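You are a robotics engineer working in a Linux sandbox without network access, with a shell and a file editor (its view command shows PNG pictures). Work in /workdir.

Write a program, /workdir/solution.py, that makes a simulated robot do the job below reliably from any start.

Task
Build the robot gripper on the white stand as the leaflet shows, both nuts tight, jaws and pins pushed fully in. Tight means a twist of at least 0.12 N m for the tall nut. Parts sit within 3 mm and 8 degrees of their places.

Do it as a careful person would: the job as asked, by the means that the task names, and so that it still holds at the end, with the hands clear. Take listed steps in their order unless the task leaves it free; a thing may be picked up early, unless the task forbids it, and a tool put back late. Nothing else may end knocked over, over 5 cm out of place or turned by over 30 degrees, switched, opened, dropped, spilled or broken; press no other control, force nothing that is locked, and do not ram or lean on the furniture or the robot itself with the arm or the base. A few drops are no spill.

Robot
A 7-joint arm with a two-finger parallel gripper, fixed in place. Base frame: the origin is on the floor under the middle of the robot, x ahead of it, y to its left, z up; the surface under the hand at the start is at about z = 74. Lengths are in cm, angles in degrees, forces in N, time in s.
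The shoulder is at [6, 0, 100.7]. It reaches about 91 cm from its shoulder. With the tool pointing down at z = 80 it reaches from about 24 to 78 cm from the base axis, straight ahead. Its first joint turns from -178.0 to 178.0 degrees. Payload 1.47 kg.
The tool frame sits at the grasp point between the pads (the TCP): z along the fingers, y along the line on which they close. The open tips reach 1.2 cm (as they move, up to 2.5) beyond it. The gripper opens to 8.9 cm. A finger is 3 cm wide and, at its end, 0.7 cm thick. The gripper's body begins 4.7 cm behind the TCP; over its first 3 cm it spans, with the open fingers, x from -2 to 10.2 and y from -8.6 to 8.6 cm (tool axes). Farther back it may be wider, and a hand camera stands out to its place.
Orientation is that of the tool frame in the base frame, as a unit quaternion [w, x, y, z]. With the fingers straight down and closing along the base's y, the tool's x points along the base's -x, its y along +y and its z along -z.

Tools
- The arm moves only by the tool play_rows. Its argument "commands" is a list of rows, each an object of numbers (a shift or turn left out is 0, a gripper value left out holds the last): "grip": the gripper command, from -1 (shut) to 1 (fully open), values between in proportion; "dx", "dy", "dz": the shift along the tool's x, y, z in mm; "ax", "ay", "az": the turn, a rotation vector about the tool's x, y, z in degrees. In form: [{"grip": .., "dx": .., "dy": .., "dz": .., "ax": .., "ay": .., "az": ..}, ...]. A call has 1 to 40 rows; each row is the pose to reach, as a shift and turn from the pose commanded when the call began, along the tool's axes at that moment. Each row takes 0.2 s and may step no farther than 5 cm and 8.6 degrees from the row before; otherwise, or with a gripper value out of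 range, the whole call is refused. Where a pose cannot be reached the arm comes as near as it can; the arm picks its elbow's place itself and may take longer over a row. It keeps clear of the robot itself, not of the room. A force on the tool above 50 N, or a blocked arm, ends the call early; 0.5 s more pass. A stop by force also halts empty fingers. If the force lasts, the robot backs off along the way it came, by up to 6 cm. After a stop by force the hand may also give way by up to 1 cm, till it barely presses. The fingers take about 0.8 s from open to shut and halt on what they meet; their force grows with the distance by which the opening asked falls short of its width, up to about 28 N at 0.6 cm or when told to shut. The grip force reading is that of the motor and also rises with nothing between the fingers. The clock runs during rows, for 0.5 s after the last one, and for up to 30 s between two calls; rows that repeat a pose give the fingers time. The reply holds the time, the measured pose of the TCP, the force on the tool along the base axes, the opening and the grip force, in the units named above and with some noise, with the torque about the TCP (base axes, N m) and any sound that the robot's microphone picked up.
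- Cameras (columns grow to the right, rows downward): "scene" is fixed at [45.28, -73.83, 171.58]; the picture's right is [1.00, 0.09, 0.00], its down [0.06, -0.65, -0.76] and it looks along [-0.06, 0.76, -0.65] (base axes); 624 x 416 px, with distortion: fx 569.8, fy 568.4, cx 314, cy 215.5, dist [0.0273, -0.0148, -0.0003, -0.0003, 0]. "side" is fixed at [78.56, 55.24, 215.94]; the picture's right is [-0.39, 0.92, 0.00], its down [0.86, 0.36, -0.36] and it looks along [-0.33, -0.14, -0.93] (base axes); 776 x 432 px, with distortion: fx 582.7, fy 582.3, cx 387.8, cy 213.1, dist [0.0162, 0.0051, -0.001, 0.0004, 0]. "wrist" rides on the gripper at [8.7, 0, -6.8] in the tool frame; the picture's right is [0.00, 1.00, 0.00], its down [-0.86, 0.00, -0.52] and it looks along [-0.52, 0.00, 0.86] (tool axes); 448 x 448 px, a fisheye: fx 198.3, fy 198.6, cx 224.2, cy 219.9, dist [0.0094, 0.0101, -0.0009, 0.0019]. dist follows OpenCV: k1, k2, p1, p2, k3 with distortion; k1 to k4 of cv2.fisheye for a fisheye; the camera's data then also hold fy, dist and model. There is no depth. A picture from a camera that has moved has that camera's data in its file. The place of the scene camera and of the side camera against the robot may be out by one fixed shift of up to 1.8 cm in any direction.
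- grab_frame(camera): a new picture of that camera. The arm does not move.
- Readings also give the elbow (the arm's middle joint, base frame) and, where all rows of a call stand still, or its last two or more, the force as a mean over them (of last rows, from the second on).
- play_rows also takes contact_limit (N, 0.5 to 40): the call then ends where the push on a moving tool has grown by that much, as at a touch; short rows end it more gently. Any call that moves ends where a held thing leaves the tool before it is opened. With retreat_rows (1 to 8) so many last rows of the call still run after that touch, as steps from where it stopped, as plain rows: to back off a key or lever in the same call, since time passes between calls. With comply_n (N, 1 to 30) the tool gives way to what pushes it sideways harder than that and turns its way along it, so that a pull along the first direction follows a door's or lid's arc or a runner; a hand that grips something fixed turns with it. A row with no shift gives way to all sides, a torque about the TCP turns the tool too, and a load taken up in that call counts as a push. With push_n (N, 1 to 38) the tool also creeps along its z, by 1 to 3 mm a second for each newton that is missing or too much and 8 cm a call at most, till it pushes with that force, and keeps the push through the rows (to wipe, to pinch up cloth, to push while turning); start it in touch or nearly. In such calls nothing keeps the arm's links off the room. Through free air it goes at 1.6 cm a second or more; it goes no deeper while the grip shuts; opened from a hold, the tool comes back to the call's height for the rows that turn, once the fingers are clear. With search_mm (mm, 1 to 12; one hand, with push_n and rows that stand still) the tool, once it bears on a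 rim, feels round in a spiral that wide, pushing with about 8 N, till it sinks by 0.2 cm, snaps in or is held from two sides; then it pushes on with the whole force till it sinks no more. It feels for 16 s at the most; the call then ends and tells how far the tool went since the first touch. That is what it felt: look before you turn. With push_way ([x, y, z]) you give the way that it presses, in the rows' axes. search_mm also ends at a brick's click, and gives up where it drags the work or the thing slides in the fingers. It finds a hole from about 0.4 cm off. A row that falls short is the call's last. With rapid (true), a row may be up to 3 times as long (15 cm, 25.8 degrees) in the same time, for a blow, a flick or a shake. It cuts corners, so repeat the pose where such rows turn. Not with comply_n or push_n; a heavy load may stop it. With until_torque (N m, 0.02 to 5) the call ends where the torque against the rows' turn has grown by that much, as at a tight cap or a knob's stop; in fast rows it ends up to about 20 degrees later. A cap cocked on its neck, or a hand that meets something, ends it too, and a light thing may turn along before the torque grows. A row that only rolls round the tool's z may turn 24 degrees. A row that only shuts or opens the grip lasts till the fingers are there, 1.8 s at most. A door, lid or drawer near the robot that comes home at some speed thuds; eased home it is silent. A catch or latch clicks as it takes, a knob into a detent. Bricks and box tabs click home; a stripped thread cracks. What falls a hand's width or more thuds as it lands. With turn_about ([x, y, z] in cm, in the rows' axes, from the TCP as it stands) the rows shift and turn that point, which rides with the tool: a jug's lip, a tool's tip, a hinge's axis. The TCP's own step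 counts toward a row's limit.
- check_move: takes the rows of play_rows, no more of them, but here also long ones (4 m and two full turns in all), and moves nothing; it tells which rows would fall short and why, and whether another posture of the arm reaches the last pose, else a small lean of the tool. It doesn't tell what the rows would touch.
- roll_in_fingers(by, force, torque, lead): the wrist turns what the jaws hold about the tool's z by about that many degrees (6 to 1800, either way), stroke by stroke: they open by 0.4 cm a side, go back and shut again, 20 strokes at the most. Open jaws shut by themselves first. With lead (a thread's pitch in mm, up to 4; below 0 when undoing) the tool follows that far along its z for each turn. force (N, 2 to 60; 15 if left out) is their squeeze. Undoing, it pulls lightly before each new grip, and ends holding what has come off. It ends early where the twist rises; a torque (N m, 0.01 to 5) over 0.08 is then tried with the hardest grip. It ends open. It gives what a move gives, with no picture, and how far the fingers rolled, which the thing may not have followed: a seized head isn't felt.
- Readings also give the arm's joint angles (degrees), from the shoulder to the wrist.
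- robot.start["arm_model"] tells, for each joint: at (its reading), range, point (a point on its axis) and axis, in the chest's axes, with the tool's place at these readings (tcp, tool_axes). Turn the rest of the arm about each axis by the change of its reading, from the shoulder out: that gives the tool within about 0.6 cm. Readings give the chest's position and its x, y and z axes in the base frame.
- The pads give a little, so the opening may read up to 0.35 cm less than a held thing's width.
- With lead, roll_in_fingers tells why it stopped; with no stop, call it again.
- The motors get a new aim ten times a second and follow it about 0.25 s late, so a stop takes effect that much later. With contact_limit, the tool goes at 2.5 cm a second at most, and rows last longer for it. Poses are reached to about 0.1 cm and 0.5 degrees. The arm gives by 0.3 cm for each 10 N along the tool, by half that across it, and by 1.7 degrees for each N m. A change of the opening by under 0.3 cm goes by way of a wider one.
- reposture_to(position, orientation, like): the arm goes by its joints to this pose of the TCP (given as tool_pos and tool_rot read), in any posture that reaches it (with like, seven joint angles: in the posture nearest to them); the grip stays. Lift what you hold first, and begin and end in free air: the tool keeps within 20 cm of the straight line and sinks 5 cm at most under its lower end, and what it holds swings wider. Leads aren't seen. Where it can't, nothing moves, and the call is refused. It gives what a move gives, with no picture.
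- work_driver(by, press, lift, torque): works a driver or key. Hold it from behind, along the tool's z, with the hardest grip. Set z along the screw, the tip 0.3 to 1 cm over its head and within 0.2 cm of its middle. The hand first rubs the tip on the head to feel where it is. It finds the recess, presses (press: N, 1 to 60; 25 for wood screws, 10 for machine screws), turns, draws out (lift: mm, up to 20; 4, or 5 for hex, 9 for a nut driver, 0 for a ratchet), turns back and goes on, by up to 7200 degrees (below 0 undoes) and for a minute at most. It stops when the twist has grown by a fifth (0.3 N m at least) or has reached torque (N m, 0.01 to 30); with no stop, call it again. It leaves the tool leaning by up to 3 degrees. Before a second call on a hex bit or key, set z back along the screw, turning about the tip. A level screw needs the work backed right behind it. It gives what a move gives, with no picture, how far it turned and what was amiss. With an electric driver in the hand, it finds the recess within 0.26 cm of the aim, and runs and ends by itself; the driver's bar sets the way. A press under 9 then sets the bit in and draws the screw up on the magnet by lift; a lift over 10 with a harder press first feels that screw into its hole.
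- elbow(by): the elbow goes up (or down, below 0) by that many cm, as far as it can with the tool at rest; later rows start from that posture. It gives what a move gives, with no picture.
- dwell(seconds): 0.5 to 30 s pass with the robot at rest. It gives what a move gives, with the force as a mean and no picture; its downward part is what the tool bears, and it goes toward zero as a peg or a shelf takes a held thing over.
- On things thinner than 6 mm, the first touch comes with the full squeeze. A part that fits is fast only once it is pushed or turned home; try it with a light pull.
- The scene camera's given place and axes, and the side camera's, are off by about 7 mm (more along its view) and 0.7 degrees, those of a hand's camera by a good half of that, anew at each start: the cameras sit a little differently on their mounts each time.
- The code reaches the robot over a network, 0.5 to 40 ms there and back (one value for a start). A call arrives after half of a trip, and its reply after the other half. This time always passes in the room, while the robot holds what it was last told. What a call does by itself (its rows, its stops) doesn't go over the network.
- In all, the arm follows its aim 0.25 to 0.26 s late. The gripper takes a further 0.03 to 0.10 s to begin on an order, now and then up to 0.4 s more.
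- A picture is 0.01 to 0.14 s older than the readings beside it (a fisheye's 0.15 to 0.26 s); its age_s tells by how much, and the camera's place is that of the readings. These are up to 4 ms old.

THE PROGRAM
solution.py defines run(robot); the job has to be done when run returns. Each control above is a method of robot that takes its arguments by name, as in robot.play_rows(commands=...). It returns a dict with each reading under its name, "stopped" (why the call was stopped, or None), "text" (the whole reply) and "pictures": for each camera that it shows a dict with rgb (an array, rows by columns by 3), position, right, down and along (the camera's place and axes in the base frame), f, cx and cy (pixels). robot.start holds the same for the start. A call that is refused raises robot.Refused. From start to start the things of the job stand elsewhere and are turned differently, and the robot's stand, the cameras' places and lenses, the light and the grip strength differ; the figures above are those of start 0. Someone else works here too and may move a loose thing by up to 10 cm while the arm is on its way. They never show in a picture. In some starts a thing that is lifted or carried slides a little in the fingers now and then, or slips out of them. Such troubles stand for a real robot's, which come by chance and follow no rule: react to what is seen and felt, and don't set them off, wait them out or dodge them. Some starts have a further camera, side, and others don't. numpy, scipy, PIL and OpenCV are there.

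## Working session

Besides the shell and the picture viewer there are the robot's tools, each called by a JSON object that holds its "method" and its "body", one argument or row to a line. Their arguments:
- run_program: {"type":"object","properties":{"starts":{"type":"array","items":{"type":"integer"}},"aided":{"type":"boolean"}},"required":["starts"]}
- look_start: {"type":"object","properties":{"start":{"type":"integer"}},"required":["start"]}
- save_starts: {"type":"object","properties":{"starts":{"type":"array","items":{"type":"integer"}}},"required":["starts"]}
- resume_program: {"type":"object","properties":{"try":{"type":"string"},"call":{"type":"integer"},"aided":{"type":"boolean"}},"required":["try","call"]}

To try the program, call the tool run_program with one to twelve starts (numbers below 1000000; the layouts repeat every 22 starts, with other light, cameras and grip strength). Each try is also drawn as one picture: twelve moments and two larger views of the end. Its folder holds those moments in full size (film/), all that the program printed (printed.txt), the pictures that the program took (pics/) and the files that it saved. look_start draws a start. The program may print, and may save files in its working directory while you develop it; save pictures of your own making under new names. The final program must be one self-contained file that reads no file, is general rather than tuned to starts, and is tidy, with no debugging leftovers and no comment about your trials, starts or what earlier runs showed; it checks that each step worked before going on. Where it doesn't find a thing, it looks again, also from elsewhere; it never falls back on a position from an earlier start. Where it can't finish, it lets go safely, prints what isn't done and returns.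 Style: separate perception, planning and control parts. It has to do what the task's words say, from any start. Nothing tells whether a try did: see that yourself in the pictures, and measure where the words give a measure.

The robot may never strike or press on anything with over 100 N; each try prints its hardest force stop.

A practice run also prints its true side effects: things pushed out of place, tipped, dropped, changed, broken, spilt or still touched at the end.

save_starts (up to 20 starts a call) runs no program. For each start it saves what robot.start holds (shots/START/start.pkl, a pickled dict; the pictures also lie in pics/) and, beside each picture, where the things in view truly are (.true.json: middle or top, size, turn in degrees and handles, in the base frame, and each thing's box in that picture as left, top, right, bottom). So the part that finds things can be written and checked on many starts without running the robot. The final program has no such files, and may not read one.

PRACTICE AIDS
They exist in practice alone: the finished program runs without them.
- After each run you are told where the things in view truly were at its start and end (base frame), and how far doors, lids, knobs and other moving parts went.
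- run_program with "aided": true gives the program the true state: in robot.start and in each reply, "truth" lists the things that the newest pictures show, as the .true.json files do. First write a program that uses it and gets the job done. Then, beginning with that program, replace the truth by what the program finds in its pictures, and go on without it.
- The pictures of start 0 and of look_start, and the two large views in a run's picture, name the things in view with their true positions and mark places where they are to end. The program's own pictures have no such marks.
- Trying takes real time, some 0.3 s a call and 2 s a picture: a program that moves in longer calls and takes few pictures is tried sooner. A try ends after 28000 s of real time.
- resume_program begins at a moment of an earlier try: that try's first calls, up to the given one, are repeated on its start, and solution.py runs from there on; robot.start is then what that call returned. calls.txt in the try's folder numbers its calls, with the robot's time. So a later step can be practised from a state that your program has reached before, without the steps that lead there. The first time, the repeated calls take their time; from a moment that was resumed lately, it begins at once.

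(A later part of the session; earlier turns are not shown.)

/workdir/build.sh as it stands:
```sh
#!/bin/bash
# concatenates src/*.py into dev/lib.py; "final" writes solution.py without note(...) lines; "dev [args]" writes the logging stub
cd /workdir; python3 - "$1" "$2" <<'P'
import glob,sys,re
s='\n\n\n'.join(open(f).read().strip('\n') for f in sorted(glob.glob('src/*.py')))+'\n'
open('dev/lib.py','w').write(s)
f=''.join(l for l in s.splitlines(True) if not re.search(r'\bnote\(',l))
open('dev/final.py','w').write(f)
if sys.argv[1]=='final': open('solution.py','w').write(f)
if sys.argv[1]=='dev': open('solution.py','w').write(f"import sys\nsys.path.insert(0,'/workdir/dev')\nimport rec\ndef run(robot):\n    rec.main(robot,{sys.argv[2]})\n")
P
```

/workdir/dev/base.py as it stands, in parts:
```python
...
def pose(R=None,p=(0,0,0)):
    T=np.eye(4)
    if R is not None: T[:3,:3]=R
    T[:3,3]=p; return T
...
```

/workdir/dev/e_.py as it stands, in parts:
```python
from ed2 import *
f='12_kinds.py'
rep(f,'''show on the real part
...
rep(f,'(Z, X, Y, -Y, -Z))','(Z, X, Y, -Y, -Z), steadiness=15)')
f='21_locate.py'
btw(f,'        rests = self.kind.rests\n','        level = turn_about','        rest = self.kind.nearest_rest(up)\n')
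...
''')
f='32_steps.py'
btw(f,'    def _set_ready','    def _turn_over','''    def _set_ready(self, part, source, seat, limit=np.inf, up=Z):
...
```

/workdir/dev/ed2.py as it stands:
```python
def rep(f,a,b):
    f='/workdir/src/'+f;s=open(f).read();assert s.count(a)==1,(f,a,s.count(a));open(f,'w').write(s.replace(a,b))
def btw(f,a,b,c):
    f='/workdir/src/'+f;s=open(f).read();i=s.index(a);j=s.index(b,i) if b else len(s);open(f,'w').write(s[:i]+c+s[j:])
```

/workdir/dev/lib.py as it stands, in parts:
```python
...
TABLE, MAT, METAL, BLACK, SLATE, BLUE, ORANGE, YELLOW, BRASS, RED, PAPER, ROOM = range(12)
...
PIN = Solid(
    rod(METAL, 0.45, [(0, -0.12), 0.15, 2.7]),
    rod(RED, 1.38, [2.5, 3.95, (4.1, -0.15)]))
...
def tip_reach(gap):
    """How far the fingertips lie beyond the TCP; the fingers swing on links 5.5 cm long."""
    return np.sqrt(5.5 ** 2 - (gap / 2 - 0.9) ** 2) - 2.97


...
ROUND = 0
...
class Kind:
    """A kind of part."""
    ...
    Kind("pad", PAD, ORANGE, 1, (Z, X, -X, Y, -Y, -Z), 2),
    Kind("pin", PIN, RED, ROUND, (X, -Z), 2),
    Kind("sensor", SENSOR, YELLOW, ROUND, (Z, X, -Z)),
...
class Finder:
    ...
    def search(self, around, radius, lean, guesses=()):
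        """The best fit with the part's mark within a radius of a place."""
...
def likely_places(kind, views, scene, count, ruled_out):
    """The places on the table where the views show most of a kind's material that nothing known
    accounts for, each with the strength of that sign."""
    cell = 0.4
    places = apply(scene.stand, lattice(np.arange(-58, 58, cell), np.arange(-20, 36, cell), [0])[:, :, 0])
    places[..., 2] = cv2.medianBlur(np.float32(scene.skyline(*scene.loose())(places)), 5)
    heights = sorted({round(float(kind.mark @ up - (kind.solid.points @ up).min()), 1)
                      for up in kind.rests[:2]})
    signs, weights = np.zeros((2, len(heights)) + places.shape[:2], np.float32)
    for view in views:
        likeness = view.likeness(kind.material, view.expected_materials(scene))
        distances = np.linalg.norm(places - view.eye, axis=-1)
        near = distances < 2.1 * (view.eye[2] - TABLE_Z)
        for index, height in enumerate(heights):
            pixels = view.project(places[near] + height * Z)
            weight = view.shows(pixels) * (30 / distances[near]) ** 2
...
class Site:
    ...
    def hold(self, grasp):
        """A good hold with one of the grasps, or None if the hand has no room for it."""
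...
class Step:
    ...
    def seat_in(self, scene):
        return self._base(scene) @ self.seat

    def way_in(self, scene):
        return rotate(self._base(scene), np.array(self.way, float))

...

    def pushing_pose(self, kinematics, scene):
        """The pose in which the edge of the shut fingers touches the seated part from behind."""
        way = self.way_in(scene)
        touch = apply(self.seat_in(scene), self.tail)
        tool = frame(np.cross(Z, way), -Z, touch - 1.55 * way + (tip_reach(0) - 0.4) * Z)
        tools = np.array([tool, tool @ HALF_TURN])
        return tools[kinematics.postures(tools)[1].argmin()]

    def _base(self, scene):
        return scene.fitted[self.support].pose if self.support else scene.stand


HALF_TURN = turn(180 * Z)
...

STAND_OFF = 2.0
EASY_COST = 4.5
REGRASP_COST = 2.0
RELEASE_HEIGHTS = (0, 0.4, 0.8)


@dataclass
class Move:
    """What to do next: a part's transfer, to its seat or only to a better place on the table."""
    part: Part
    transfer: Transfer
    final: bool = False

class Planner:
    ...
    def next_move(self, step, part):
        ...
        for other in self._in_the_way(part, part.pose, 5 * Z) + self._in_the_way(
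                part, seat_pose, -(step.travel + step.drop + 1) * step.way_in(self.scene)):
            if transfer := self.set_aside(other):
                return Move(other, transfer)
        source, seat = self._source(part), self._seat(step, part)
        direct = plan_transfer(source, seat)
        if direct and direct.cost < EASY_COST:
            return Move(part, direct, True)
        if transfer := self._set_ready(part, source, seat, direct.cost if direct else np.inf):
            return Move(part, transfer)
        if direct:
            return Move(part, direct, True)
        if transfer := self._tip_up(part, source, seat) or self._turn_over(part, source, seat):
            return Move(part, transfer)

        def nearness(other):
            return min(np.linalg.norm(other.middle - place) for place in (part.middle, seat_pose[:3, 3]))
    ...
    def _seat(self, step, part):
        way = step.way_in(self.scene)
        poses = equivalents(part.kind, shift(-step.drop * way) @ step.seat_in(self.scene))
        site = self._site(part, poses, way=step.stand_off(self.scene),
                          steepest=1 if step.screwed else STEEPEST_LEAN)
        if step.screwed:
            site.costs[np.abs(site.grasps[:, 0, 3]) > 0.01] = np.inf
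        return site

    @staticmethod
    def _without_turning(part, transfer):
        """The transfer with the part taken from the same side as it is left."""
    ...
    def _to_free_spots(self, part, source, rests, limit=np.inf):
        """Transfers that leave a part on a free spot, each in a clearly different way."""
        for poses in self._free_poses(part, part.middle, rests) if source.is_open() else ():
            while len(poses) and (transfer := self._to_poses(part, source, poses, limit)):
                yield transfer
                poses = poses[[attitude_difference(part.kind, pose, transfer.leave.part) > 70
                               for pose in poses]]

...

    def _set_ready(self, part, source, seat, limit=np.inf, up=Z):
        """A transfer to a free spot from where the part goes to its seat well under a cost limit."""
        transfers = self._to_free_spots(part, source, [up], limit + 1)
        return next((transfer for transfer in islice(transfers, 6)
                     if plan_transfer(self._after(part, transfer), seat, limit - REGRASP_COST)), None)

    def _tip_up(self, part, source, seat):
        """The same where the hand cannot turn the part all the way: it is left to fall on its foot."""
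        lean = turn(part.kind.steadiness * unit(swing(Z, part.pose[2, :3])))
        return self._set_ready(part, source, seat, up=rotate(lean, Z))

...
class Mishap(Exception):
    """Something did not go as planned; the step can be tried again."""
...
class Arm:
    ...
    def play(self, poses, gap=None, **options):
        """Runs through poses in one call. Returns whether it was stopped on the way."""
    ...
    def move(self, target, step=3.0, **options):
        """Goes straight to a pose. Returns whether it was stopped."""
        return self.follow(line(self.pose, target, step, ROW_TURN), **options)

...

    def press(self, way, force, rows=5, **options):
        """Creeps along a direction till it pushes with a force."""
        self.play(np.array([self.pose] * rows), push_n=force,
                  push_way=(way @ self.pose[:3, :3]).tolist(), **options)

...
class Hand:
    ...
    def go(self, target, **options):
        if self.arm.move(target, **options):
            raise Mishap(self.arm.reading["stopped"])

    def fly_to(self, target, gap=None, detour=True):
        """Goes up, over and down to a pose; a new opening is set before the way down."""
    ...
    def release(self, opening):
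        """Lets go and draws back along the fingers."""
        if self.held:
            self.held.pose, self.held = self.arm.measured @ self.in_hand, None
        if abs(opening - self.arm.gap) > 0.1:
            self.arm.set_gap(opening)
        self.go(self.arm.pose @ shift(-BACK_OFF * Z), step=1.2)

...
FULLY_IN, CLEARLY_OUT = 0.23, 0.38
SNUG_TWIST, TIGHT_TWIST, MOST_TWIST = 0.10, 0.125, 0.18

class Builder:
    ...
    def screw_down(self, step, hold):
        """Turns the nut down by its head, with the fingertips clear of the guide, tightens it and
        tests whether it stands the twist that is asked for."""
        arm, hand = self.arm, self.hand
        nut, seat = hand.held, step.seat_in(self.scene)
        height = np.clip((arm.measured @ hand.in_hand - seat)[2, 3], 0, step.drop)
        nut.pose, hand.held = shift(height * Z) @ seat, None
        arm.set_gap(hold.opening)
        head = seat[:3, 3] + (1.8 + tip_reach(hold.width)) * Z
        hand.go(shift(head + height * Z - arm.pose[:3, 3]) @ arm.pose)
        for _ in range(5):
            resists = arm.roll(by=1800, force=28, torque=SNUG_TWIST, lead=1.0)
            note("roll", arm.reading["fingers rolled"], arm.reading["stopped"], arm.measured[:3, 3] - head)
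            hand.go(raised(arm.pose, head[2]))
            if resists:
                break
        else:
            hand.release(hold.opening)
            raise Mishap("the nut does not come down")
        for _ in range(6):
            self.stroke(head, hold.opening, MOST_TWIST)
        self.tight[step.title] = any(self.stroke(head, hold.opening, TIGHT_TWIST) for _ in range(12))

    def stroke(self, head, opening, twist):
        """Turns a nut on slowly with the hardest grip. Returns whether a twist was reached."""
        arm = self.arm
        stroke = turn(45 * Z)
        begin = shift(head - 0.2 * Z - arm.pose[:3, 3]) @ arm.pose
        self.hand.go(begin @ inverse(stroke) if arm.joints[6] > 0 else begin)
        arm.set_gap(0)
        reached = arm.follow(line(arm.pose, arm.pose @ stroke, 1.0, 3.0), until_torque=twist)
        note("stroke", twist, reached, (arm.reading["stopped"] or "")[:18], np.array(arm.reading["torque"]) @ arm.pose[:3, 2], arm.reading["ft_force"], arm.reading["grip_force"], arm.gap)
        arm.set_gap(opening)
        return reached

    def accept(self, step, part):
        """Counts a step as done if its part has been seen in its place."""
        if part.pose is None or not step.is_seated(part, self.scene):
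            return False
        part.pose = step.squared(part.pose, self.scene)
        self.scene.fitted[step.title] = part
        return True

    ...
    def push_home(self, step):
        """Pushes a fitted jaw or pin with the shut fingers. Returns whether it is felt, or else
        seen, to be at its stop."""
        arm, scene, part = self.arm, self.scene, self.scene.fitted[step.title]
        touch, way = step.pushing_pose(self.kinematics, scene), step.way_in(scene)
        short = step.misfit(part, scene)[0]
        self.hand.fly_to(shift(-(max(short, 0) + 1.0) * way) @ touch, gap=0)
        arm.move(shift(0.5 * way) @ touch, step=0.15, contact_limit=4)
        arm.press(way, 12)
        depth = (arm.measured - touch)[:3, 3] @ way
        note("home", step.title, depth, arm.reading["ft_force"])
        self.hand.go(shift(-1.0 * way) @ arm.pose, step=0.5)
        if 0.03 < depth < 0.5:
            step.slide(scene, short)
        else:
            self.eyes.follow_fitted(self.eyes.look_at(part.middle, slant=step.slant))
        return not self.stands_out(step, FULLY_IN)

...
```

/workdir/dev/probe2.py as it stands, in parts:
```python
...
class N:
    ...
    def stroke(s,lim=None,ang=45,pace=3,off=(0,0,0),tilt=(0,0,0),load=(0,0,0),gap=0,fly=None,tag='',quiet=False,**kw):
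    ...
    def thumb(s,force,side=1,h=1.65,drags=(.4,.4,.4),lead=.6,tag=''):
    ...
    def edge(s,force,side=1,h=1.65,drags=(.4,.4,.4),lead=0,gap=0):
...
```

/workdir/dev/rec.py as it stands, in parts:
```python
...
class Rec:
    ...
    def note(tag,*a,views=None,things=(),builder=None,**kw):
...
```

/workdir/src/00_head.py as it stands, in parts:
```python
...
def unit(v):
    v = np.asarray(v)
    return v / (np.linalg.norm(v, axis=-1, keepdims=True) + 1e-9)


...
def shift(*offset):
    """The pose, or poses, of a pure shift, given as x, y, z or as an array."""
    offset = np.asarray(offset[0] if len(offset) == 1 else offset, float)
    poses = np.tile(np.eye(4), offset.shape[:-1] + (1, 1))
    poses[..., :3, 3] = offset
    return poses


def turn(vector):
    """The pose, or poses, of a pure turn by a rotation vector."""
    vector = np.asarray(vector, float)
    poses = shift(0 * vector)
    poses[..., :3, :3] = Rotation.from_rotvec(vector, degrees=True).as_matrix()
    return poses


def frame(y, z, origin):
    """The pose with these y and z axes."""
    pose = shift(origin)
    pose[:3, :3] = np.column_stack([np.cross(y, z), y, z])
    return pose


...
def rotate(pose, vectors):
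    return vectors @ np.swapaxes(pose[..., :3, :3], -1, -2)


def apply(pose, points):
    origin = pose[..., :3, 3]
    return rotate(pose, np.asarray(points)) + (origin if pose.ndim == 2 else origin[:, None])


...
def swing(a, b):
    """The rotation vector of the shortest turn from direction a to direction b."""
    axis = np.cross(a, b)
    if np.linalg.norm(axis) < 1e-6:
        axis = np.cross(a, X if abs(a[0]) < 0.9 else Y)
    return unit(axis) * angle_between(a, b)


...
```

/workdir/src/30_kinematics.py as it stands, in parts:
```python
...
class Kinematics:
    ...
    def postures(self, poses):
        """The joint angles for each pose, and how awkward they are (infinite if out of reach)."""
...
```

```bash
cd /workdir && python3 - <<'P'
import glob,re,numpy as np
A=[]
for r in sorted(glob.glob('runs/01[57]_*')+glob.glob('runs/021_*')):
    L=open(r+'/rec.txt').read().split('\n')
    tz=lambda l:float(re.search(r'torque: \[[^,]*,[^,]*,([^\]]*)\]',l).group(1))
    st=[tz(l) for l in L if "'until_torque': 0.18" in l]
    g=np.mean([float(re.search(r'grip_force: ([\d.]+)',l).group(1)) for l in L if 'until_torque' in l])
    a=np.array(st).reshape(2,6)*28/g;A.append(a)
    print(r[9:],(a*100).round().astype(int).tolist(),[re.search(r'=> (.*?) clock',l).group(1)[-22:] for l in L if 'roll_in' in l and 'stopped' in l])
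A=np.array(A);m=A.mean(2);print('corr',np.corrcoef(m.T)[0,1],'within',A.std(2,ddof=1).mean(),'between',m.std())
P
```

```text
start31 [[8, 5, 3, 8, 3, 9], [11, 14, 5, 10, 8, 7]] ['o the torque asked for', 'o the torque asked for']
start32 [[10, 6, 7, 10, 11, 5], [3, 8, 10, 9, 4, 8]] ['o the torque asked for', 'o the torque asked for']
start33 [[6, 7, 4, 12, 9, 8], [10, 9, 11, 11, 9, 10]] ['o the torque asked for', 'o the torque asked for']
start34 [[9, 5, 5, 11, 11, 6], [7, 7, 8, 6, 4, 0]] ['o the torque asked for', 'o the torque asked for']
start36 [[11, 5, 8, -1, 9, 2], [8, 5, 4, 7, 3, 8]] ['o the torque asked for', 'o the torque asked for']
start38 [[13, 9, 5, 8, 7, 5], [2, 5, 6, 6, 4, 8]] ['o the torque asked for', 'o the torque asked for']
start39 [[15, 7, 9, 11, 11, 12], [10, 15, 12, 7, 16, 14]] ['o the torque asked for', 'o the torque asked for']
start40 [[3, 6, 1, 8, 12, 8], [1, 8, 1, 8, -2, 5]] ['o the torque asked for', 'o the torque asked for']
start41 [[10, 6, 13, 12, 10, 11], [11, 11, 11, 15, 14, 12]] ['o the torque asked for', 'o the torque asked for']
start42 [[6, 3, 2, 5, 8, 12], [4, 9, 4, 10, 3, 8]] ['o the torque asked for', 'o the torque asked for']
start43 [[12, 7, 6, 11, 7, 9], [6, 5, 5, 4, 12, 12]] ['o the torque asked for', 'o the torque asked for']
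start22 [[8, 13, 16, 11, 8, 5], [15, 12, 13, 12, 11, 12]] ['o the torque asked for', 'o the torque asked for']
start23 [[3, 15, 9, 12, 12, 9], [3, 7, 7, -4, 3, 9]] ['o the torque asked for', 'o the torque asked for']
start24 [[12, 15, 12, 12, 9, 8], [11, 11, 10, 8, 14, 8]] ['o the torque asked for', 'o the torque asked for']
start25 [[7, 6, 7, 9, 8, 8], [11, 2, 7, 14, 12, 3]] ['o the torque asked for', 'o the torque asked for']
start26 [[4, 7, 5, 3, -1, 10], [7, 7, 3, 11, 6, 11]] ['o the torque asked for', 'o the torque asked for']
start27 [[11, 3, 8, 10, -2, 9], [5, 9, 9, 13, 9, 9]] ['o the torque asked for', 'o the torque asked for']
start28 [[11, 5, 3, 6, 10, 7], [7, 5, 10, 9, 9, 5]] ['o the torque asked for', 'o the torque asked for']
start29 [[3, 7, 6, 4, 6, 2], [7, 9, 6, -6, 2, 1]] ['o the torque asked for', 'o the torque asked for']
start30 [[9, -1, 7, 8, 11, 8], [11, 5, 6, 13, 13, 9]] ['o the torque asked for', 'o the torque asked for']
start35 [[7, 3, 2, 6, 2, 2], [6, 5, 8, 6, 4, 6]] ['o the torque asked for', 'o the torque asked for']
start37 [[9, 4, 7, 5, 7, 8], [12, 10, 10, 16, 13, 14]] ['o the torque asked for', 'o the torque asked for']
start1021 [[11, 10, 7, 9, 11, 7], [12, 7, 12, 18, 11, 10]] ['o the torque asked for', 'o the torque asked for']
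start50 [[4, 8, 7, 7, 4, 7], [5, 4, 3, 4, 9, 3]] ['o the torque asked for', 'o the torque asked for']
start51 [[8, 5, 3, 5, 11, 9], [9, 6, 4, 8, 1, 6]] ['o the torque asked for', 'o the torque asked for']
start52 [[4, 7, 10, 9, 7, 12], [3, 7, 12, 11, 8, 10]] ['o the torque asked for', 'o the torque asked for']
start53 [[12, 9, 7, 1, 5, 7], [9, 9, 7, 14, 11, 12]] ['o the torque asked for', 'o the torque asked for']
start54 [[7, 16, 4, 7, 13, 18], [6, 13, 8, 9, 9, 12]] ['o the torque asked for', 'o the torque asked for']
start55 [[-9, 10, -3, 4, 6, -10], [-4, 13, 6, -6, 13, 11]] ['o the torque asked for', 'o the torque asked for']
start56 [[3, 12, 8, 1, -3, 10], [4, 2, 7, 6, 3, 5]] ['o the torque asked for', 'o the torque asked for']
start57 [[8, 14, 11, 10, 6, 6], [11, 6, 8, 7, 13, 10]] ['o the torque asked for', 'o the torque asked for']
start58 [[8, 8, 6, 14, 10, 13], [12, 13, 10, 9, 12, 14]] ['o the torque asked for', 'o the torque asked for']
start59 [[7, 5, 0, 9, 2, 6], [9, 14, 11, 11, 18, 9]] ['o the torque asked for', 'o the torque asked for']
corr 0.4752988803488964 within 0.03171115786641317 between 0.026717889751668514
```

```bash
cd /workdir/dev && cat ed2.py && python3 - <<'P'
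from ed2 import *
rep('12_kinds','Kind("pin", PIN, RED, ROUND, (X, -Z), 2)','Kind("pin", PIN, RED, ROUND, (X, -Z, Z), 2)')
rep('21_locate','for up in kind.rests[:2]})','for up in kind.rests[:3]})')
rep('32_steps','''    def pushing_pose(self, kinematics, scene):
        """The pose in which the edge of the shut fingers touches the seated part from behind."""
        way = self.way_in(scene)
        touch = apply(self.seat_in(scene), self.tail)
        tool = frame(np.cross(Z, way), -Z, touch - 1.55 * way + (tip_reach(0) - 0.4) * Z)
        tools = np.array([tool, tool @ HALF_TURN])
        return tools[kinematics.postures(tools)[1].argmin()]

''','')
rep('32_steps','''STAND_OFF = 2.0
EASY_COST''','''
def pushing_pose(kinematics, point, way):
    """The pose in which the edge of the shut fingers, moving along a level way, touches a point."""
    tool = frame(np.cross(Z, way), -Z, point - 1.55 * way + (tip_reach(0) - 0.4) * Z)
    tools = np.array([tool, tool @ HALF_TURN])
    return tools[kinematics.postures(tools)[1].argmin()]


STAND_OFF = 2.0
EASY_COST''')
rep('32_steps','''        if transfer := self._set_ready(part, source, seat, direct.cost if direct else np.inf):''','''        if transfer := self._set_ready(part, source, seat, direct.cost if direct else np.inf):''')
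rep('32_steps','''    def _set_ready(self, part, source, seat, limit=np.inf, up=Z):
        """A transfer to a free spot from where the part goes to its seat well under a cost limit."""
        transfers = self._to_free_spots(part, source, [up], limit + 1)''','''    def _set_ready(self, part, source, seat, limit=np.inf, lean=(0, 0, 0)):
        """A transfer to a free spot from where the part goes to its seat well under a cost limit."""
        up = rotate(turn(lean), part.kind.rests[0])
        transfers = self._to_free_spots(part, source, [up], limit + 1)''')
rep('32_steps','''        lean = turn(part.kind.steadiness * unit(swing(Z, part.pose[2, :3])))
        return self._set_ready(part, source, seat, up=rotate(lean, Z))''','''        lean = part.kind.steadiness * unit(swing(Z, part.pose[2, :3]))
        return self._set_ready(part, source, seat, lean=lean) if part.kind.steadiness else None''')
rep('40_arm','''    def press(self, way, force, rows=5, **options):
        """Creeps along a direction till it pushes with a force."""
        self.play(np.array([self.pose] * rows), push_n=force,''','''    def press(self, way, force, rows=5, aside=(0, 0, 0), **options):
        """Creeps along a direction till it pushes with a force, with or without a step aside."""
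        self.play(np.array([shift(aside) @ self.pose] * rows), push_n=force,''')
rep('43_builder','''        if step.screwed:
            self.screw_down(step, hold)
        hand.release(hold.opening)
''','''        if step.screwed:
            self.screw_down(step, hold)
            self.tight[step.title] = self.tighten(step, hold)
        else:
            hand.release(hold.opening)
''')
rep('43_builder','''        """Turns the nut down by its head, with the fingertips clear of the guide, tightens it and
        tests whether it stands the twist that is asked for."""''','''        """Turns the nut down by its head till it is snug, with the fingertips clear of the guide."""''')
rep('43_builder','''        head = seat[:3, 3] + (1.8 + tip_reach(hold.width)) * Z
        hand.go(shift(head + height''','''        self.tight[step.title] = False
        head = seat[:3, 3] + (1.8 + tip_reach(hold.width)) * Z
        hand.go(shift(head + height''')
rep('43_builder','''            if resists:
                break
        else:
            hand.release(hold.opening)
            raise Mishap("the nut does not come down")
        for _ in range(6):
            self.stroke(head, hold.opening, MOST_TWIST)
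        self.tight[step.title] = any(self.stroke(head, hold.opening, TIGHT_TWIST) for _ in range(12))
''','''            if resists:
                return
        hand.release(hold.opening)
        raise Mishap("the nut does not come down")

    def tighten(self, step, hold):
        """Tightens a snug nut between the fingers or, if they slip too soon, with their edge.
        Returns whether it has stood the twist that is asked for."""
        foot = step.seat_in(self.scene)[:3, 3]
        head = foot + (1.6 + tip_reach(hold.width)) * Z
        for _ in range(6):
            self.stroke(head, hold.opening, MOST_TWIST)
        stood = sum(self.stroke(head, hold.opening, TIGHT_TWIST) for _ in range(4))
        self.hand.release(hold.opening)
        return stood >= 2 or any(self.thumb(foot + 2.15 * Z, side) for side in (1, -1) * 3)
''')
rep('43_builder','begin = shift(head - 0.2 * Z - arm.pose[:3, 3]) @ arm.pose','begin = shift(head - arm.pose[:3, 3]) @ arm.pose')
rep('43_builder','''    def accept(self, step, part):''','''    def thumb(self, head, side):
        """Rolls a nut on from one side with the edge of the shut fingers, as a thumb would. Returns
        whether the drag on its rim has come up to the twist that is asked for."""
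        arm = self.arm
        way = side * unit(np.cross(Z, head - self.kinematics.shoulder))
        onward = np.cross(Z, way)
        touch = pushing_pose(self.kinematics, head - NUT_RADIUS * way - 0.5 * onward, way)
        self.hand.fly_to(shift(-0.6 * way) @ touch, gap=0)
        arm.move(shift(0.3 * way) @ touch, step=0.15, contact_limit=3)
        twist = 0
        for rows, stride in [(12, 0)] + [(5, 0.2)] * 10:
            gone = (arm.measured - touch)[:3, 3]
            if twist >= TIGHT_TWIST or gone @ onward > 0.8 or gone @ way > 0.5:
                break
            arm.press(way, 36, rows, stride * onward)
            twist = -onward @ arm.reading["ft_force"] * NUT_RADIUS / 100
            note("thumb", side, 100 * twist, -way @ arm.reading["ft_force"], arm.reading["ft_force"][2], np.array([way, onward, Z]) @ (arm.measured - touch)[:3, 3], arm.reading["stopped"], arm.reading.get("heard"))
        self.hand.go(shift(-3.5 * way) @ arm.pose, step=0.4)
        return twist >= TIGHT_TWIST

    def accept(self, step, part):''')
rep('43_builder','''        touch, way = step.pushing_pose(self.kinematics, scene), step.way_in(scene)
''','''        way = step.way_in(scene)
        touch = pushing_pose(self.kinematics, apply(step.seat_in(scene), step.tail), way)
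''')
rep('43_builder','SNUG_TWIST, TIGHT_TWIST, MOST_TWIST = 0.10, 0.125, 0.18','SNUG_TWIST, TIGHT_TWIST, MOST_TWIST = 0.10, 0.13, 0.18\nNUT_RADIUS = 0.8')
P
cd .. && ./build.sh && grep -n "def turn" -A12 src/00_head.py | head -50; grep -n "def shift" -A8 src/00_head.py; cat dev/t7.py; cat dev/ds.py; grep -n "def flight_height" -A28 src/30_kinematics.py
```

```text
def rep(f,a,b):
    f='/workdir/src/'+f;s=open(f).read();assert s.count(a)==1,(f,a,s.count(a));open(f,'w').write(s.replace(a,b))
def btw(f,a,b,c):
    f='/workdir/src/'+f;s=open(f).read();i=s.index(a);j=s.index(b,i) if b else len(s);open(f,'w').write(s[:i]+c+s[j:])
42:def turn(vector):
43-    """The pose, or poses, of a pure turn by a rotation vector."""
44-    vector = np.asarray(vector, float)
45-    poses = shift(0 * vector)
46-    poses[..., :3, :3] = Rotation.from_rotvec(vector, degrees=True).as_matrix()
47-    return poses
48-
49-
50-def frame(y, z, origin):
51-    """The pose with these y and z axes."""
52-    pose = shift(origin)
53-    pose[:3, :3] = np.column_stack([np.cross(y, z), y, z])
54-    return pose
--
70:def turn_about(point, vector):
71-    return shift(point) @ turn(vector) @ shift(-np.asarray(point))
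72-
73-
74-def rotation_vector(pose):
75-    return Rotation.from_matrix(pose[..., :3, :3]).as_rotvec(degrees=True)
76-
77-
78-def angle_between(a, b):
79-    return np.degrees(np.arccos(np.clip(dot(unit(a), unit(b)), -1, 1)))
80-
81-
82-def swing(a, b):
34:def shift(*offset):
35-    """The pose, or poses, of a pure shift, given as x, y, z or as an array."""
36-    offset = np.asarray(offset[0] if len(offset) == 1 else offset, float)
37-    poses = np.tile(np.eye(4), offset.shape[:-1] + (1, 1))
38-    poses[..., :3, 3] = offset
39-    return poses
40-
41-
42-def turn(vector):
"""planner stress test: a part lies anyhow anywhere; simulate moves"""
from rec import *
import sys,glob
rng=np.random.default_rng(int(sys.argv[1]));runs=sorted(glob.glob('/workdir/runs/015_start*'))
S={}
for d in runs:
    r=d.split('/')[-1]
    if os.path.exists(f'/tmp/st_{r}.pkl'):S[r]=pickle.load(open(f'/tmp/st_{r}.pkl','rb'));continue
    S[r]={}
    for n in inotes(r):
        if n['tag']=='STEP':S[r].setdefault(n['a'][0],(n['kin'],n['state']))
    pickle.dump(S[r],open(f'/tmp/st_{r}.pkl','wb'))
def desc(m):
    t=m.transfer
    return f"{'' if m.final else '*'}{m.part.kind.name[:3]} c{t.cost:.1f} w{t.take.width:.1f} l{angle_between(t.take.tool[:3,2],-Z):.0f}/{angle_between(t.leave.tool[:3,2],-Z):.0f}"
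import lib_v1
def risk(K,sc,m,step):
    t=m.transfer;pose=m.part.pose;m.part.pose=None
    pts=np.vstack([hand_points(round(t.take.width),3.0),apply(inverse(t.take.tool)@t.take.part,m.part.kind.solid.points[:100])]);o=[]
    for f in(lib_v1.carrying_path,carrying_path):
        P=f(K,sc,shift(1.8*Z)@t.take.tool,shift(step.stand_off(sc) if m.final else 1.8*Z)@t.leave.tool,pts)
        if P is None:o.append('-');continue
        fall=apply(P,pts)[...,2].min(1)-74;L=apply(inverse(sc.stand),P[:,:3,3]);ds=separation(P[:-1],P[1:])[0]
        o.append(f"{np.exp(-(L[1:,1]+20.5)/(1+.5*fall[1:]))@ds:.1f}")
    m.part.pose=pose
    return f"r{'>'.join(o)}"+('' if m.final else f" to{apply(inverse(sc.stand),t.leave.part[:3,3])[:2].round(0)}")
T0=time.time();cnt=0;steps=list(map(int,sys.argv[3].split(',')))
while time.time()-T0<float(sys.argv[2]):
    r=rng.choice(list(S));i=rng.choice(steps)
    if i not in S[r]:continue
    K,st=S[r][i];sc=scene_of(st);P=Planner(K,sc);step=STEPS[i];p=P.part_for(step);ri=rng.integers(len(p.kind.rests));rest=p.kind.rests[ri]
    if ri==0 and len(p.kind.rests)>1:continue
    xy=rng.uniform((-45,-17),(45,14)) if rng.random()<.5 else rng.uniform(-14,14,2)
    spot=apply(sc.stand,np.r_[xy,0.]);reach=np.linalg.norm((spot-K.shoulder)[:2])
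    if reach>77:continue
    T=settled(p.kind,shift(spot)@turn(rng.uniform(0,360)*Z)@turn(swing(rest,Z))@shift(-p.kind.solid.middle),sc)
    pts=apply(T,p.kind.solid.points)
    if np.ptp(sc.skyline(p)(pts))>.05 or pts[:,2].min()>75.2 or (sc.skyline(p)(pts)>pts[:,2].min()+.1).any():continue
    p.pose=T;out=[];t=time.time();cnt+=1;ok=False
    for k in range(6):
        m=P.next_move(step,p)
        if m is None:out.append('NONE');break
        out.append(desc(m)+' '+risk(K,sc,m,step))
        if m.final:ok=True;break
        m.part.pose=settled(m.part.kind,m.transfer.leave.part,sc)
    print('ok ' if ok else 'BAD',r[-2:],step.kind,rest.round(1),xy.round(0),round(reach),' | '.join(out),f'{time.time()-t:.0f}s',flush=True)
    if not ok:pickle.dump((r,i,T),open(f'/tmp/bad_{sys.argv[1]}_{cnt}.pkl','wb'))
from viz import *
SETS=[0,2,3,7,8,9,10,13,14,15,17,20]
def mkview(r,g,E=np.eye(4)):
    v=View(g['pictures']['wrist']);v.ride_on_hand(r['tool_pos'],r['finger_gap'],E);v.truth=g.get('truth');return v
    C=frame(np.array([-np.cos(np.radians(31.15)),0,-np.sin(np.radians(31.15))]),np.array([-np.sin(np.radians(31.15)),0,np.cos(np.radians(31.15))]),(8.65,0,-6.82))
    T=v.given_pose@inverse(C);T[:3,3]=r['tool_pos'];p['position']=(T@C)[:3,3]
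    v=View(p);v.pose=v.given_pose@E;v.mask_hand(r["finger_gap"],2);v.tool=T;v.gap=r['finger_gap'];v.truth=g.get('truth');return v
def load(s):
    st,S,out=pickle.load(open(f'/workdir/data/set{s}.pkl','rb'))
    try: S,E=pickle.load(open('/workdir/data/cal.pkl','rb'))[s]
    except: E=np.eye(4)
    return st,S,[(t,mkview(r,g,E)) for t,r,g in out]
164:def flight_height(kinematics, obstacles, begin, end, points):
165-    """The least height at which the joints can swing the tool from over one pose to over
166-    another, or None."""
167-    for height in min(begin[2, 3], end[2, 3]) + np.arange(0, 30, 1.5):
168-        joints, strain = kinematics.postures(np.array([raised(begin, height), raised(end, height)]))
169-        if np.isfinite(strain[1]) and joint_path_is_free(kinematics, obstacles, *joints, points):
170-            return height
171-    return None
172-
173-
174-def carrying_path(kinematics, scene, begin, end, points):
175-    """Poses from over one pose to over another that keep these points of the tool's frame just
176-    above the things, on a way where a fall would do the least harm; or None."""
177-    joints = kinematics.postures(np.array([begin, end]))[0]
178-    way = (end - begin)[:3, 3]
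179-    count = 3 + int(max(np.linalg.norm(way) / 1.7, np.linalg.norm(np.diff(joints, axis=0)) / 6))
180-    shares = np.linspace(0, 1, count)
181-    swung = kinematics.tool_poses(np.linspace(*joints, count))
182-    swung[[0, -1]] = begin, end
183-    canopy = scene.canopy(CARRY_MARGIN - 0.3)
184-    floor = FLIGHT_HEIGHT if sum(part.pose is None for part in scene.parts) > 1 else TABLE_Z
185-    slope = 1.7 * np.maximum(np.abs(np.arange(count) - np.arange(count)[:, None]) - 1, 0)
186-    best, least = None, np.inf
187-    for bow in (0, 0.12, -0.12, 0.25, -0.25, 0.4, -0.4):
188-        places = begin[:3, 3] + np.outer(shares, way) + np.outer(bow * np.sin(np.pi * shares), np.cross(Z, way))
189-        yaws = kinematics.bearing(places) - kinematics.bearing(swung[:, :3, 3])
190-        poses = shift(places) @ turn(np.outer(yaws, Z)) @ shift(-swung[:, :3, 3]) @ swung
191-        swept = apply(poses, points)
192-        lacking = (np.maximum(canopy(swept) + CARRY_MARGIN, floor) - swept[..., 2]).max(1)Traceback (most recent call last):
  File "<stdin>", line 2, in <module>
  File "/workdir/dev/ed2.py", line 2, in rep
    f='/workdir/src/'+f;s=open(f).read();assert s.count(a)==1,(f,a,s.count(a));open(f,'w').write(s.replace(a,b))
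                          ~~~~^^^
FileNotFoundError: [Errno 2] No such file or directory: '/workdir/src/12_kinds'
```

```bash
cd /workdir/dev && sed -i "s#f='/workdir/src/'+f;#f='/workdir/src/'+f.removesuffix('.py')+'.py';#" ed2.py && python3 - <<'P'
from ed2 import *
rep('12_kinds','Kind("pin", PIN, RED, ROUND, (X, -Z), 2)','Kind("pin", PIN, RED, ROUND, (X, -Z, Z), 2)')
rep('21_locate','for up in kind.rests[:2]})','for up in kind.rests[:3]})')
btw('32_steps','    def pushing_pose(self','    def _base','')
rep('32_steps','''RELEASE_HEIGHTS = (0, 0.4, 0.8)
''','''RELEASE_HEIGHTS = (0, 0.4, 0.8)


def pushing_pose(kinematics, point, way):
    """The pose in which the edge of the shut fingers, moving along a level way, touches a point."""
    tool = frame(np.cross(Z, way), -Z, point - 1.55 * way + (tip_reach(0) - 0.4) * Z)
    tools = np.array([tool, tool @ HALF_TURN])
    return tools[kinematics.postures(tools)[1].argmin()]
''')
rep('32_steps','''    def _set_ready(self, part, source, seat, limit=np.inf, up=Z):
        """A transfer to a free spot from where the part goes to its seat well under a cost limit."""
''','''    def _set_ready(self, part, source, seat, limit=np.inf, lean=(0, 0, 0)):
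        """A transfer to a free spot from where the part goes to its seat well under a cost limit."""
        up = rotate(turn(lean), part.kind.rests[0])
''')
rep('32_steps','''        lean = turn(part.kind.steadiness * unit(swing(Z, part.pose[2, :3])))
        return self._set_ready(part, source, seat, up=rotate(lean, Z))''','''        lean = part.kind.steadiness * unit(swing(Z, part.pose[2, :3]))
        return self._set_ready(part, source, seat, lean=lean) if part.kind.steadiness else None''')
rep('40_arm','''    def press(self, way, force, rows=5, **options):
        """Creeps along a direction till it pushes with a force."""
        self.play(np.array([self.pose] * rows), push_n=force,''','''    def press(self, way, force, rows=5, aside=(0, 0, 0), **options):
        """Creeps along a direction till it pushes with a force, with or without a step aside."""
        self.play(np.array([shift(aside) @ self.pose] * rows), push_n=force,''')
rep('43_builder','''            self.screw_down(step, hold)
        hand.release(hold.opening)
''','''            self.screw_down(step, hold)
            self.tight[step.title] = self.tighten(step, hold)
        else:
            hand.release(hold.opening)
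''')
rep('43_builder','''        """Turns the nut down by its head, with the fingertips clear of the guide, tightens it and
        tests whether it stands the twist that is asked for."""''','''        """Turns the nut down by its head till it is snug, with the fingertips clear of the guide."""''')
btw('43_builder','''            if resists:
                break''','    def stroke(self','''            if resists:
                return
        hand.release(hold.opening)
        raise Mishap("the nut does not come down")

    def tighten(self, step, hold):
        """Tightens a snug nut between the fingers or, if they slip too soon, with their edge.
        Returns whether it has stood the twist that is asked for."""
        foot = step.seat_in(self.scene)[:3, 3]
        head = foot + (1.6 + tip_reach(hold.width)) * Z
        for _ in range(6):
            self.stroke(head, hold.opening, MOST_TWIST)
        stood = sum(self.stroke(head, hold.opening, TIGHT_TWIST) for _ in range(4))
        self.hand.release(hold.opening)
        return stood >= 2 or any(self.thumb(foot + 2.15 * Z, side) for side in (1, -1) * 3)

''')
rep('43_builder','begin = shift(head - 0.2 * Z - arm.pose[:3, 3]) @ arm.pose','begin = shift(head - arm.pose[:3, 3]) @ arm.pose')
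rep('43_builder','''    def accept(self, step, part):''','''    def thumb(self, head, side):
        """Rolls a nut on from one side with the edge of the shut fingers, as a thumb would. Returns
        whether the drag on its rim has come up to the twist that is asked for."""
        arm = self.arm
        way = side * unit(np.cross(Z, head - self.kinematics.shoulder))
        onward = np.cross(Z, way)
        touch = pushing_pose(self.kinematics, head - NUT_RADIUS * way - 0.5 * onward, way)
        self.hand.fly_to(shift(-0.6 * way) @ touch, gap=0)
        arm.move(shift(0.3 * way) @ touch, step=0.15, contact_limit=3)
        twist = 0
        for rows, stride in [(12, 0)] + [(5, 0.2)] * 10:
            gone = (arm.measured - touch)[:3, 3]
            if twist >= TIGHT_TWIST or gone @ onward > 0.8 or gone @ way > 0.5:
                break
            arm.press(way, 36, rows, stride * onward)
            twist = -onward @ arm.reading["ft_force"] * NUT_RADIUS / 100
            note("thumb", side, 100 * twist, -way @ arm.reading["ft_force"], arm.reading["ft_force"][2], np.array([way, onward, Z]) @ (arm.measured - touch)[:3, 3], arm.reading["stopped"], arm.reading.get("heard"))
        self.hand.go(shift(-3.5 * way) @ arm.pose, step=0.4)
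        return twist >= TIGHT_TWIST

    def accept(self, step, part):''')
rep('43_builder','''        touch, way = step.pushing_pose(self.kinematics, scene), step.way_in(scene)
''','''        way = step.way_in(scene)
        touch = pushing_pose(self.kinematics, apply(step.seat_in(scene), step.tail), way)
''')
rep('43_builder','SNUG_TWIST, TIGHT_TWIST, MOST_TWIST = 0.10, 0.125, 0.18','SNUG_TWIST, TIGHT_TWIST, MOST_TWIST = 0.10, 0.13, 0.18\nNUT_RADIUS = 0.8')
P
cd .. && ./build.sh; cd dev; sed 's/if ri==0 and len(p.kind.rests)>1:continue/pass/' t7.py > t7b.py; timeout 400 python3 t7b.py 1 200 13,14 2>&1 | cut -c1-170 | head -70
```

```text
ok  43 pin [0. 0. 1.] [  4. -16.] 34 *pin c5.4 w1.4 l60/30 r5.6>5.1 to[18. -4.] | pin c2.4 w1.4 l0/15 r1.0>1.0 3s
ok  34 pin [-0. -0. -1.] [-21.   6.] 62 *pin c7.3 w1.4 l60/30 r0.0>0.0 to[-19.  -1.] | pin c2.1 w1.4 l0/15 r2.8>2.4 2s
ok  43 pin [1. 0. 0.] [  0. -11.] 38 *pin c2.4 w1.4 l0/0 r0.4>0.4 to[18. -1.] | pin c2.2 w1.4 l0/15 r3.1>3.0 3s
ok  38 pin [-0. -0. -1.] [-13.   1.] 56 *pin c6.5 w1.4 l60/30 r0.0>0.0 to[-16.  -2.] | pin c2.1 w1.4 l0/15 r1.5>1.5 3s
ok  34 pin [-0. -0. -1.] [  7. -10.] 44 *pin c7.3 w1.4 l60/30 r1.1>0.4 to[-19.  -3.] | pin c2.2 w1.4 l0/15 r1.2>1.2 7s
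ok  38 pin [0. 0. 1.] [-9.  8.] 62 *pin c5.5 w1.4 l60/30 r0.0>0.0 to[-19.  -6.] | pin c2.4 w1.4 l0/15 r2.2>2.2 4s
ok  42 pin [1. 0. 0.] [6. 9.] 52 pin c2.9 w1.4 l0/15 r3.7>2.6 0s
ok  38 pin [0. 0. 1.] [ 13. -10.] 42 *pin c6.7 w1.4 l30/60 r0.0>0.0 to[15. -1.] | pin c2.3 w1.4 l0/15 r2.2>1.7 4s
ok  40 pin [0. 0. 1.] [  8. -16.] 32 *pin c5.5 w1.4 l60/30 r0.4>0.4 to[17. -3.] | pin c2.4 w1.4 l0/15 r1.7>1.3 3s
ok  43 pin [-0. -0. -1.] [-7.  8.] 55 *pin c6.1 w1.4 l30/60 r0.0>0.0 to[-14.   5.] | pin c2.2 w1.4 l0/15 r1.5>1.5 2s
ok  42 pin [0. 0. 1.] [ 29. -12.] 47 *pin c5.3 w1.4 l60/30 r0.0>0.0 to[28. -8.] | pin c2.4 w1.4 l0/15 r2.8>2.8 2s
ok  41 pin [1. 0. 0.] [ -9. -17.] 24 pin c2.3 w1.4 l0/15 r2.4>2.2 0s
ok  40 pin [-0. -0. -1.] [12. -5.] 43 *pin c6.1 w1.4 l30/60 r0.0>0.0 to[16.  1.] | pin c2.3 w1.4 l0/15 r3.8>3.2 2s
ok  38 pin [1. 0. 0.] [4. 9.] 60 pin c2.5 w1.4 l0/15 r2.6>2.6 0s
ok  38 pin [1. 0. 0.] [-7. -7.] 47 pin c2.1 w1.4 l0/15 r1.0>1.0 0s
ok  41 pin [-0. -0. -1.] [8. 9.] 54 *pin c6.2 w1.4 l30/60 r0.0>0.0 to[19.  1.] | pin c2.2 w1.4 l0/15 r1.1>1.1 2s
ok  34 pin [1. 0. 0.] [13.  8.] 63 pin c2.4 w1.4 l0/15 r2.8>2.8 0s
ok  39 pin [-0. -0. -1.] [-33.  -1.] 51 *pin c6.6 w1.4 l30/60 r0.0>0.0 to[-18.   2.] | pin c2.2 w1.4 l0/15 r2.7>2.5 2s
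ok  43 pin [0. 0. 1.] [-10.  13.] 61 *pin c6.8 w1.4 l30/60 r0.0>0.0 to[-18.   2.] | pin c2.4 w1.4 l0/15 r2.6>2.6 2s
ok  43 pin [0. 0. 1.] [-3. 13.] 61 *pin c6.8 w1.4 l30/60 r0.1>0.1 to[-18.   2.] | pin c2.4 w1.4 l0/15 r2.6>2.6 2s
ok  40 pin [-0. -0. -1.] [-9. 12.] 53 *pin c6.1 w1.4 l30/60 r0.0>0.0 to[-14.   8.] | pin c2.3 w1.4 l0/15 r1.8>1.5 1s
ok  31 pin [0. 0. 1.] [13. -5.] 54 *pin c5.4 w1.4 l60/30 r0.0>0.0 to[15. -1.] | pin c2.2 w1.4 l0/15 r5.9>3.7 5s
ok  41 pin [-0. -0. -1.] [-1. 13.] 55 *pin c6.2 w1.4 l30/60 r0.0>0.0 to[19.  1.] | pin c2.2 w1.4 l0/15 r2.8>2.8 2s
ok  38 pin [0. 0. 1.] [ 36. -16.] 45 *pin c5.3 w1.4 l60/30 r0.3>0.2 to[18. -3.] | pin c2.4 w1.4 l0/15 r2.7>2.7 2s
ok  43 pin [1. 0. 0.] [3. 9.] 57 *pin c5.6 w1.4 l21/15 r0.0>0.0 to[16.  1.] | pin c2.3 w1.4 l0/15 r1.2>1.2 2s
ok  43 pin [-0. -0. -1.] [-12.  -2.] 46 *pin c6.2 w1.4 l30/60 r0.0>0.0 to[-18.   2.] | pin c2.2 w1.4 l0/15 r1.3>1.2 3s
BAD 31 pin [1. 0. 0.] [-3.  8.] 62 NONE 2s
ok  34 pin [1. 0. 0.] [-6.  8.] 61 *pin c3.1 w1.4 l0/0 r0.0>0.0 to[-19.  -1.] | pin c2.2 w1.4 l0/15 r1.3>1.3 1s
ok  42 pin [-0. -0. -1.] [16.  1.] 48 *pin c6.1 w1.4 l30/60 r0.0>0.0 to[19.  2.] | pin c2.2 w1.4 l0/15 r3.1>2.6 1s
ok  31 pin [0. 0. 1.] [  1. -13.] 42 *pin c5.3 w1.4 l60/30 r4.6>4.6 to[-19.  -4.] | pin c2.4 w1.4 l0/15 r2.8>2.4 5s
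ok  43 pin [-0. -0. -1.] [-29. -11.] 42 *pin c7.6 w1.4 l60/30 r->- to[-17.  -0.] | pin c2.3 w1.4 l0/15 r2.8>2.8 3s
ok  32 pin [-0. -0. -1.] [13.  8.] 51 *pin c6.2 w1.4 l30/60 r0.0>0.0 to[19.  6.] | pin c2.2 w1.4 l0/15 r1.2>1.2 1s
ok  40 pin [-0. -0. -1.] [-34.  -6.] 42 *pin c6.1 w1.4 l30/60 r0.0>0.0 to[-35.   3.] | pin c2.3 w1.4 l0/15 r1.4>1.4 1s
ok  43 pin [-0. -0. -1.] [-21.  -8.] 42 *pin c6.4 w1.4 l60/30 r0.0>0.0 to[-17.  -0.] | pin c2.2 w1.4 l0/15 r1.4>1.4 2s
ok  41 pin [-0. -0. -1.] [-13.  -2.] 39 *pin c6.1 w1.4 l30/60 r0.0>0.0 to[-18.   8.] | pin c2.2 w1.4 l0/15 r1.4>1.3 2s
ok  40 pin [1. 0. 0.] [-43. -14.] 41 pin c2.2 w1.4 l0/15 r3.6>3.6 0s
ok  31 pin [0. 0. 1.] [-43.   9.] 68 *pin c5.6 w1.4 l60/30 r0.0>0.0 to[-19.  -4.] | pin c2.4 w1.4 l0/15 r2.8>2.4 2s
ok  32 pin [-0. -0. -1.] [ -2. -12.] 29 *pin c6.1 w1.4 l30/60 r4.1>3.6 to[19.  5.] | pin c2.2 w1.4 l0/15 r1.2>1.2 2s
ok  34 pin [-0. -0. -1.] [-35.  -3.] 60 *pin c6.4 w1.4 l60/30 r0.0>0.0 to[-19.  -3.] | pin c2.1 w1.4 l0/15 r2.3>2.3 2s
ok  40 pin [-0. -0. -1.] [28.  7.] 63 *pin c6.3 w1.4 l30/60 r0.0>0.0 to[19.  1.] | pin c2.3 w1.4 l0/15 r2.6>2.6 1s
ok  39 pin [0. 0. 1.] [ -9. -13.] 35 *pin c5.4 w1.4 l60/30 r0.1>0.1 to[-17.   0.] | pin c2.4 w1.4 l0/15 r3.7>2.5 3s
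ok  38 pin [1. 0. 0.] [-12.  -3.] 52 pin c2.5 w1.4 l0/15 r1.4>1.4 0s
ok  38 pin [-0. -0. -1.] [-9. 12.] 66 *pin c6.7 w1.4 l60/30 r0.0>0.0 to[-16.  -2.] | pin c2.1 w1.4 l0/15 r1.5>1.5 2s
ok  32 pin [1. 0. 0.] [-33.  13.] 62 *pin c1.5 w1.4 l0/0 r0.0>0.0 to[-17.   8.] | pin c2.1 w1.4 l0/15 r2.7>2.4 1s
ok  31 pin [-0. -0. -1.] [ 13. -16.] 45 *pin c6.6 w1.4 l30/60 r0.8>0.6 to[19. -4.] | pin c2.2 w1.4 l0/15 r1.0>1.0 1s
ok  32 pin [-0. -0. -1.] [ 9. -7.] 36 *pin c6.6 w1.4 l30/60 r0.0>0.0 to[19.  5.] | pin c2.2 w1.4 l0/15 r1.2>1.2 5s
ok  42 pin [0. 0. 1.] [28.  9.] 61 *pin c5.4 w1.4 l60/30 r0.0>0.0 to[18.  3.] | pin c2.4 w1.4 l0/15 r1.2>1.2 2s
ok  38 pin [1. 0. 0.] [-6. 12.] 64 pin c2.5 w1.4 l0/15 r2.7>2.7 0s
ok  32 pin [1. 0. 0.] [-13.   9.] 51 pin c2.3 w1.4 l0/15 r2.8>2.8 0s
ok  40 pin [-0. -0. -1.] [-8. -4.] 37 *pin c6.2 w1.4 l30/60 r0.1>0.1 to[-14.   8.] | pin c2.3 w1.4 l0/15 r1.8>1.5 5s
ok  31 pin [0. 0. 1.] [5. 9.] 65 *pin c5.6 w1.4 l60/30 r0.4>0.4 to[-14.   1.] | pin c2.3 w1.4 l0/15 r4.7>3.2 3s
ok  32 pin [0. 0. 1.] [13. -8.] 36 *pin c5.4 w1.4 l60/30 r0.0>0.0 to[17.  1.] | pin c2.5 w1.4 l0/15 r1.4>1.4 2s
ok  41 pin [1. 0. 0.] [-36.  -2.] 46 pin c2.6 w1.4 l0/15 r2.4>2.4 0s
ok  39 pin [0. 0. 1.] [-13. -11.] 36 *pin c5.4 w1.4 l60/30 r0.0>0.0 to[-17.  -5.] | pin c3.0 w1.4 l0/0 r1.6>1.6 4s
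ok  31 pin [1. 0. 0.] [ -8. -11.] 42 pin c2.3 w1.4 l0/15 r1.1>1.1 0s
ok  39 pin [1. 0. 0.] [  2. -10.] 40 *pin c2.2 w1.4 l15/15 r0.1>0.1 to[19.  2.] | pin c2.2 w1.4 l0/15 r1.2>1.2 2s
ok  40 pin [0. 0. 1.] [-8. -9.] 32 *pin c5.4 w1.4 l60/30 r0.0>0.0 to[-15.   5.] | pin c2.5 w1.4 l0/15 r3.6>2.7 5s
ok  34 pin [0. 0. 1.] [20. -5.] 53 *pin c5.5 w1.4 l60/30 r0.0>0.0 to[29. -9.] | pin c2.3 w1.4 l0/15 r3.1>3.1 2s
ok  31 pin [0. 0. 1.] [19. 13.] 73 *pin c7.1 w1.4 l30/60 r0.0>0.0 to[15. -1.] | pin c2.2 w1.4 l0/15 r1.4>1.4 3s
ok  40 pin [0. 0. 1.] [ 11. -11.] 38 *pin c5.3 w1.4 l60/30 r0.1>0.1 to[17. -3.] | pin c2.5 w1.4 l0/15 r2.6>2.6 4s
ok  41 pin [-0. -0. -1.] [-21. -16.] 26 *pin c6.1 w1.4 l30/60 r0.1>0.1 to[-18.   8.] | pin c2.2 w1.4 l0/15 r2.6>2.6 1s
ok  42 pin [0. 0. 1.] [-30.  -7.] 41 *pin c5.3 w1.4 l60/30 r0.0>0.0 to[-32.  -0.] | pin c2.5 w1.4 l0/15 r1.2>1.2 2s
ok  40 pin [-0. -0. -1.] [6. 7.] 51 *pin c6.2 w1.4 l30/60 r0.0>0.0 to[19.  1.] | pin c2.2 w1.4 l0/15 r1.1>1.1 5s
ok  42 pin [0. 0. 1.] [26.  4.] 56 *pin c5.3 w1.4 l60/30 r0.0>0.0 to[20.  2.] | pin c2.3 w1.4 l0/15 r2.7>2.7 1s
ok  32 pin [0. 0. 1.] [-37.  -6.] 50 *pin c5.3 w1.4 l60/30 r0.0>0.0 to[-36.  -6.] | pin c2.3 w1.4 l0/15 r1.4>1.2 1s
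ok  32 pin [-0. -0. -1.] [ 1. 11.] 52 *pin c6.1 w1.4 l30/60 r0.0>0.0 to[19.  6.] | pin c2.1 w1.4 l0/15 r2.7>2.7 2s
ok  34 pin [-0. -0. -1.] [-3. 10.] 63 *pin c6.6 w1.4 l60/30 r0.0>0.0 to[-19.  -1.] | pin c2.2 w1.4 l0/15 r1.2>1.2 3s
ok  38 pin [0. 0. 1.] [10.  6.] 57 *pin c5.4 w1.4 l60/30 r0.0>0.0 to[15. -1.] | pin c2.3 w1.4 l0/15 r5.1>3.3 3s
ok  40 pin [0. 0. 1.] [ 14. -13.] 38 *pin c5.4 w1.4 l45/45 r0.1>0.1 to[18. -3.] | pin c2.3 w1.4 l0/15 r1.1>1.1 2s
ok  42 pin [-0. -0. -1.] [ -8. -11.] 30 *pin c6.2 w1.4 l30/60 r0.1>0.1 to[-14.   8.] | pin c2.2 w1.4 l0/15 r1.8>1.6 1s
```

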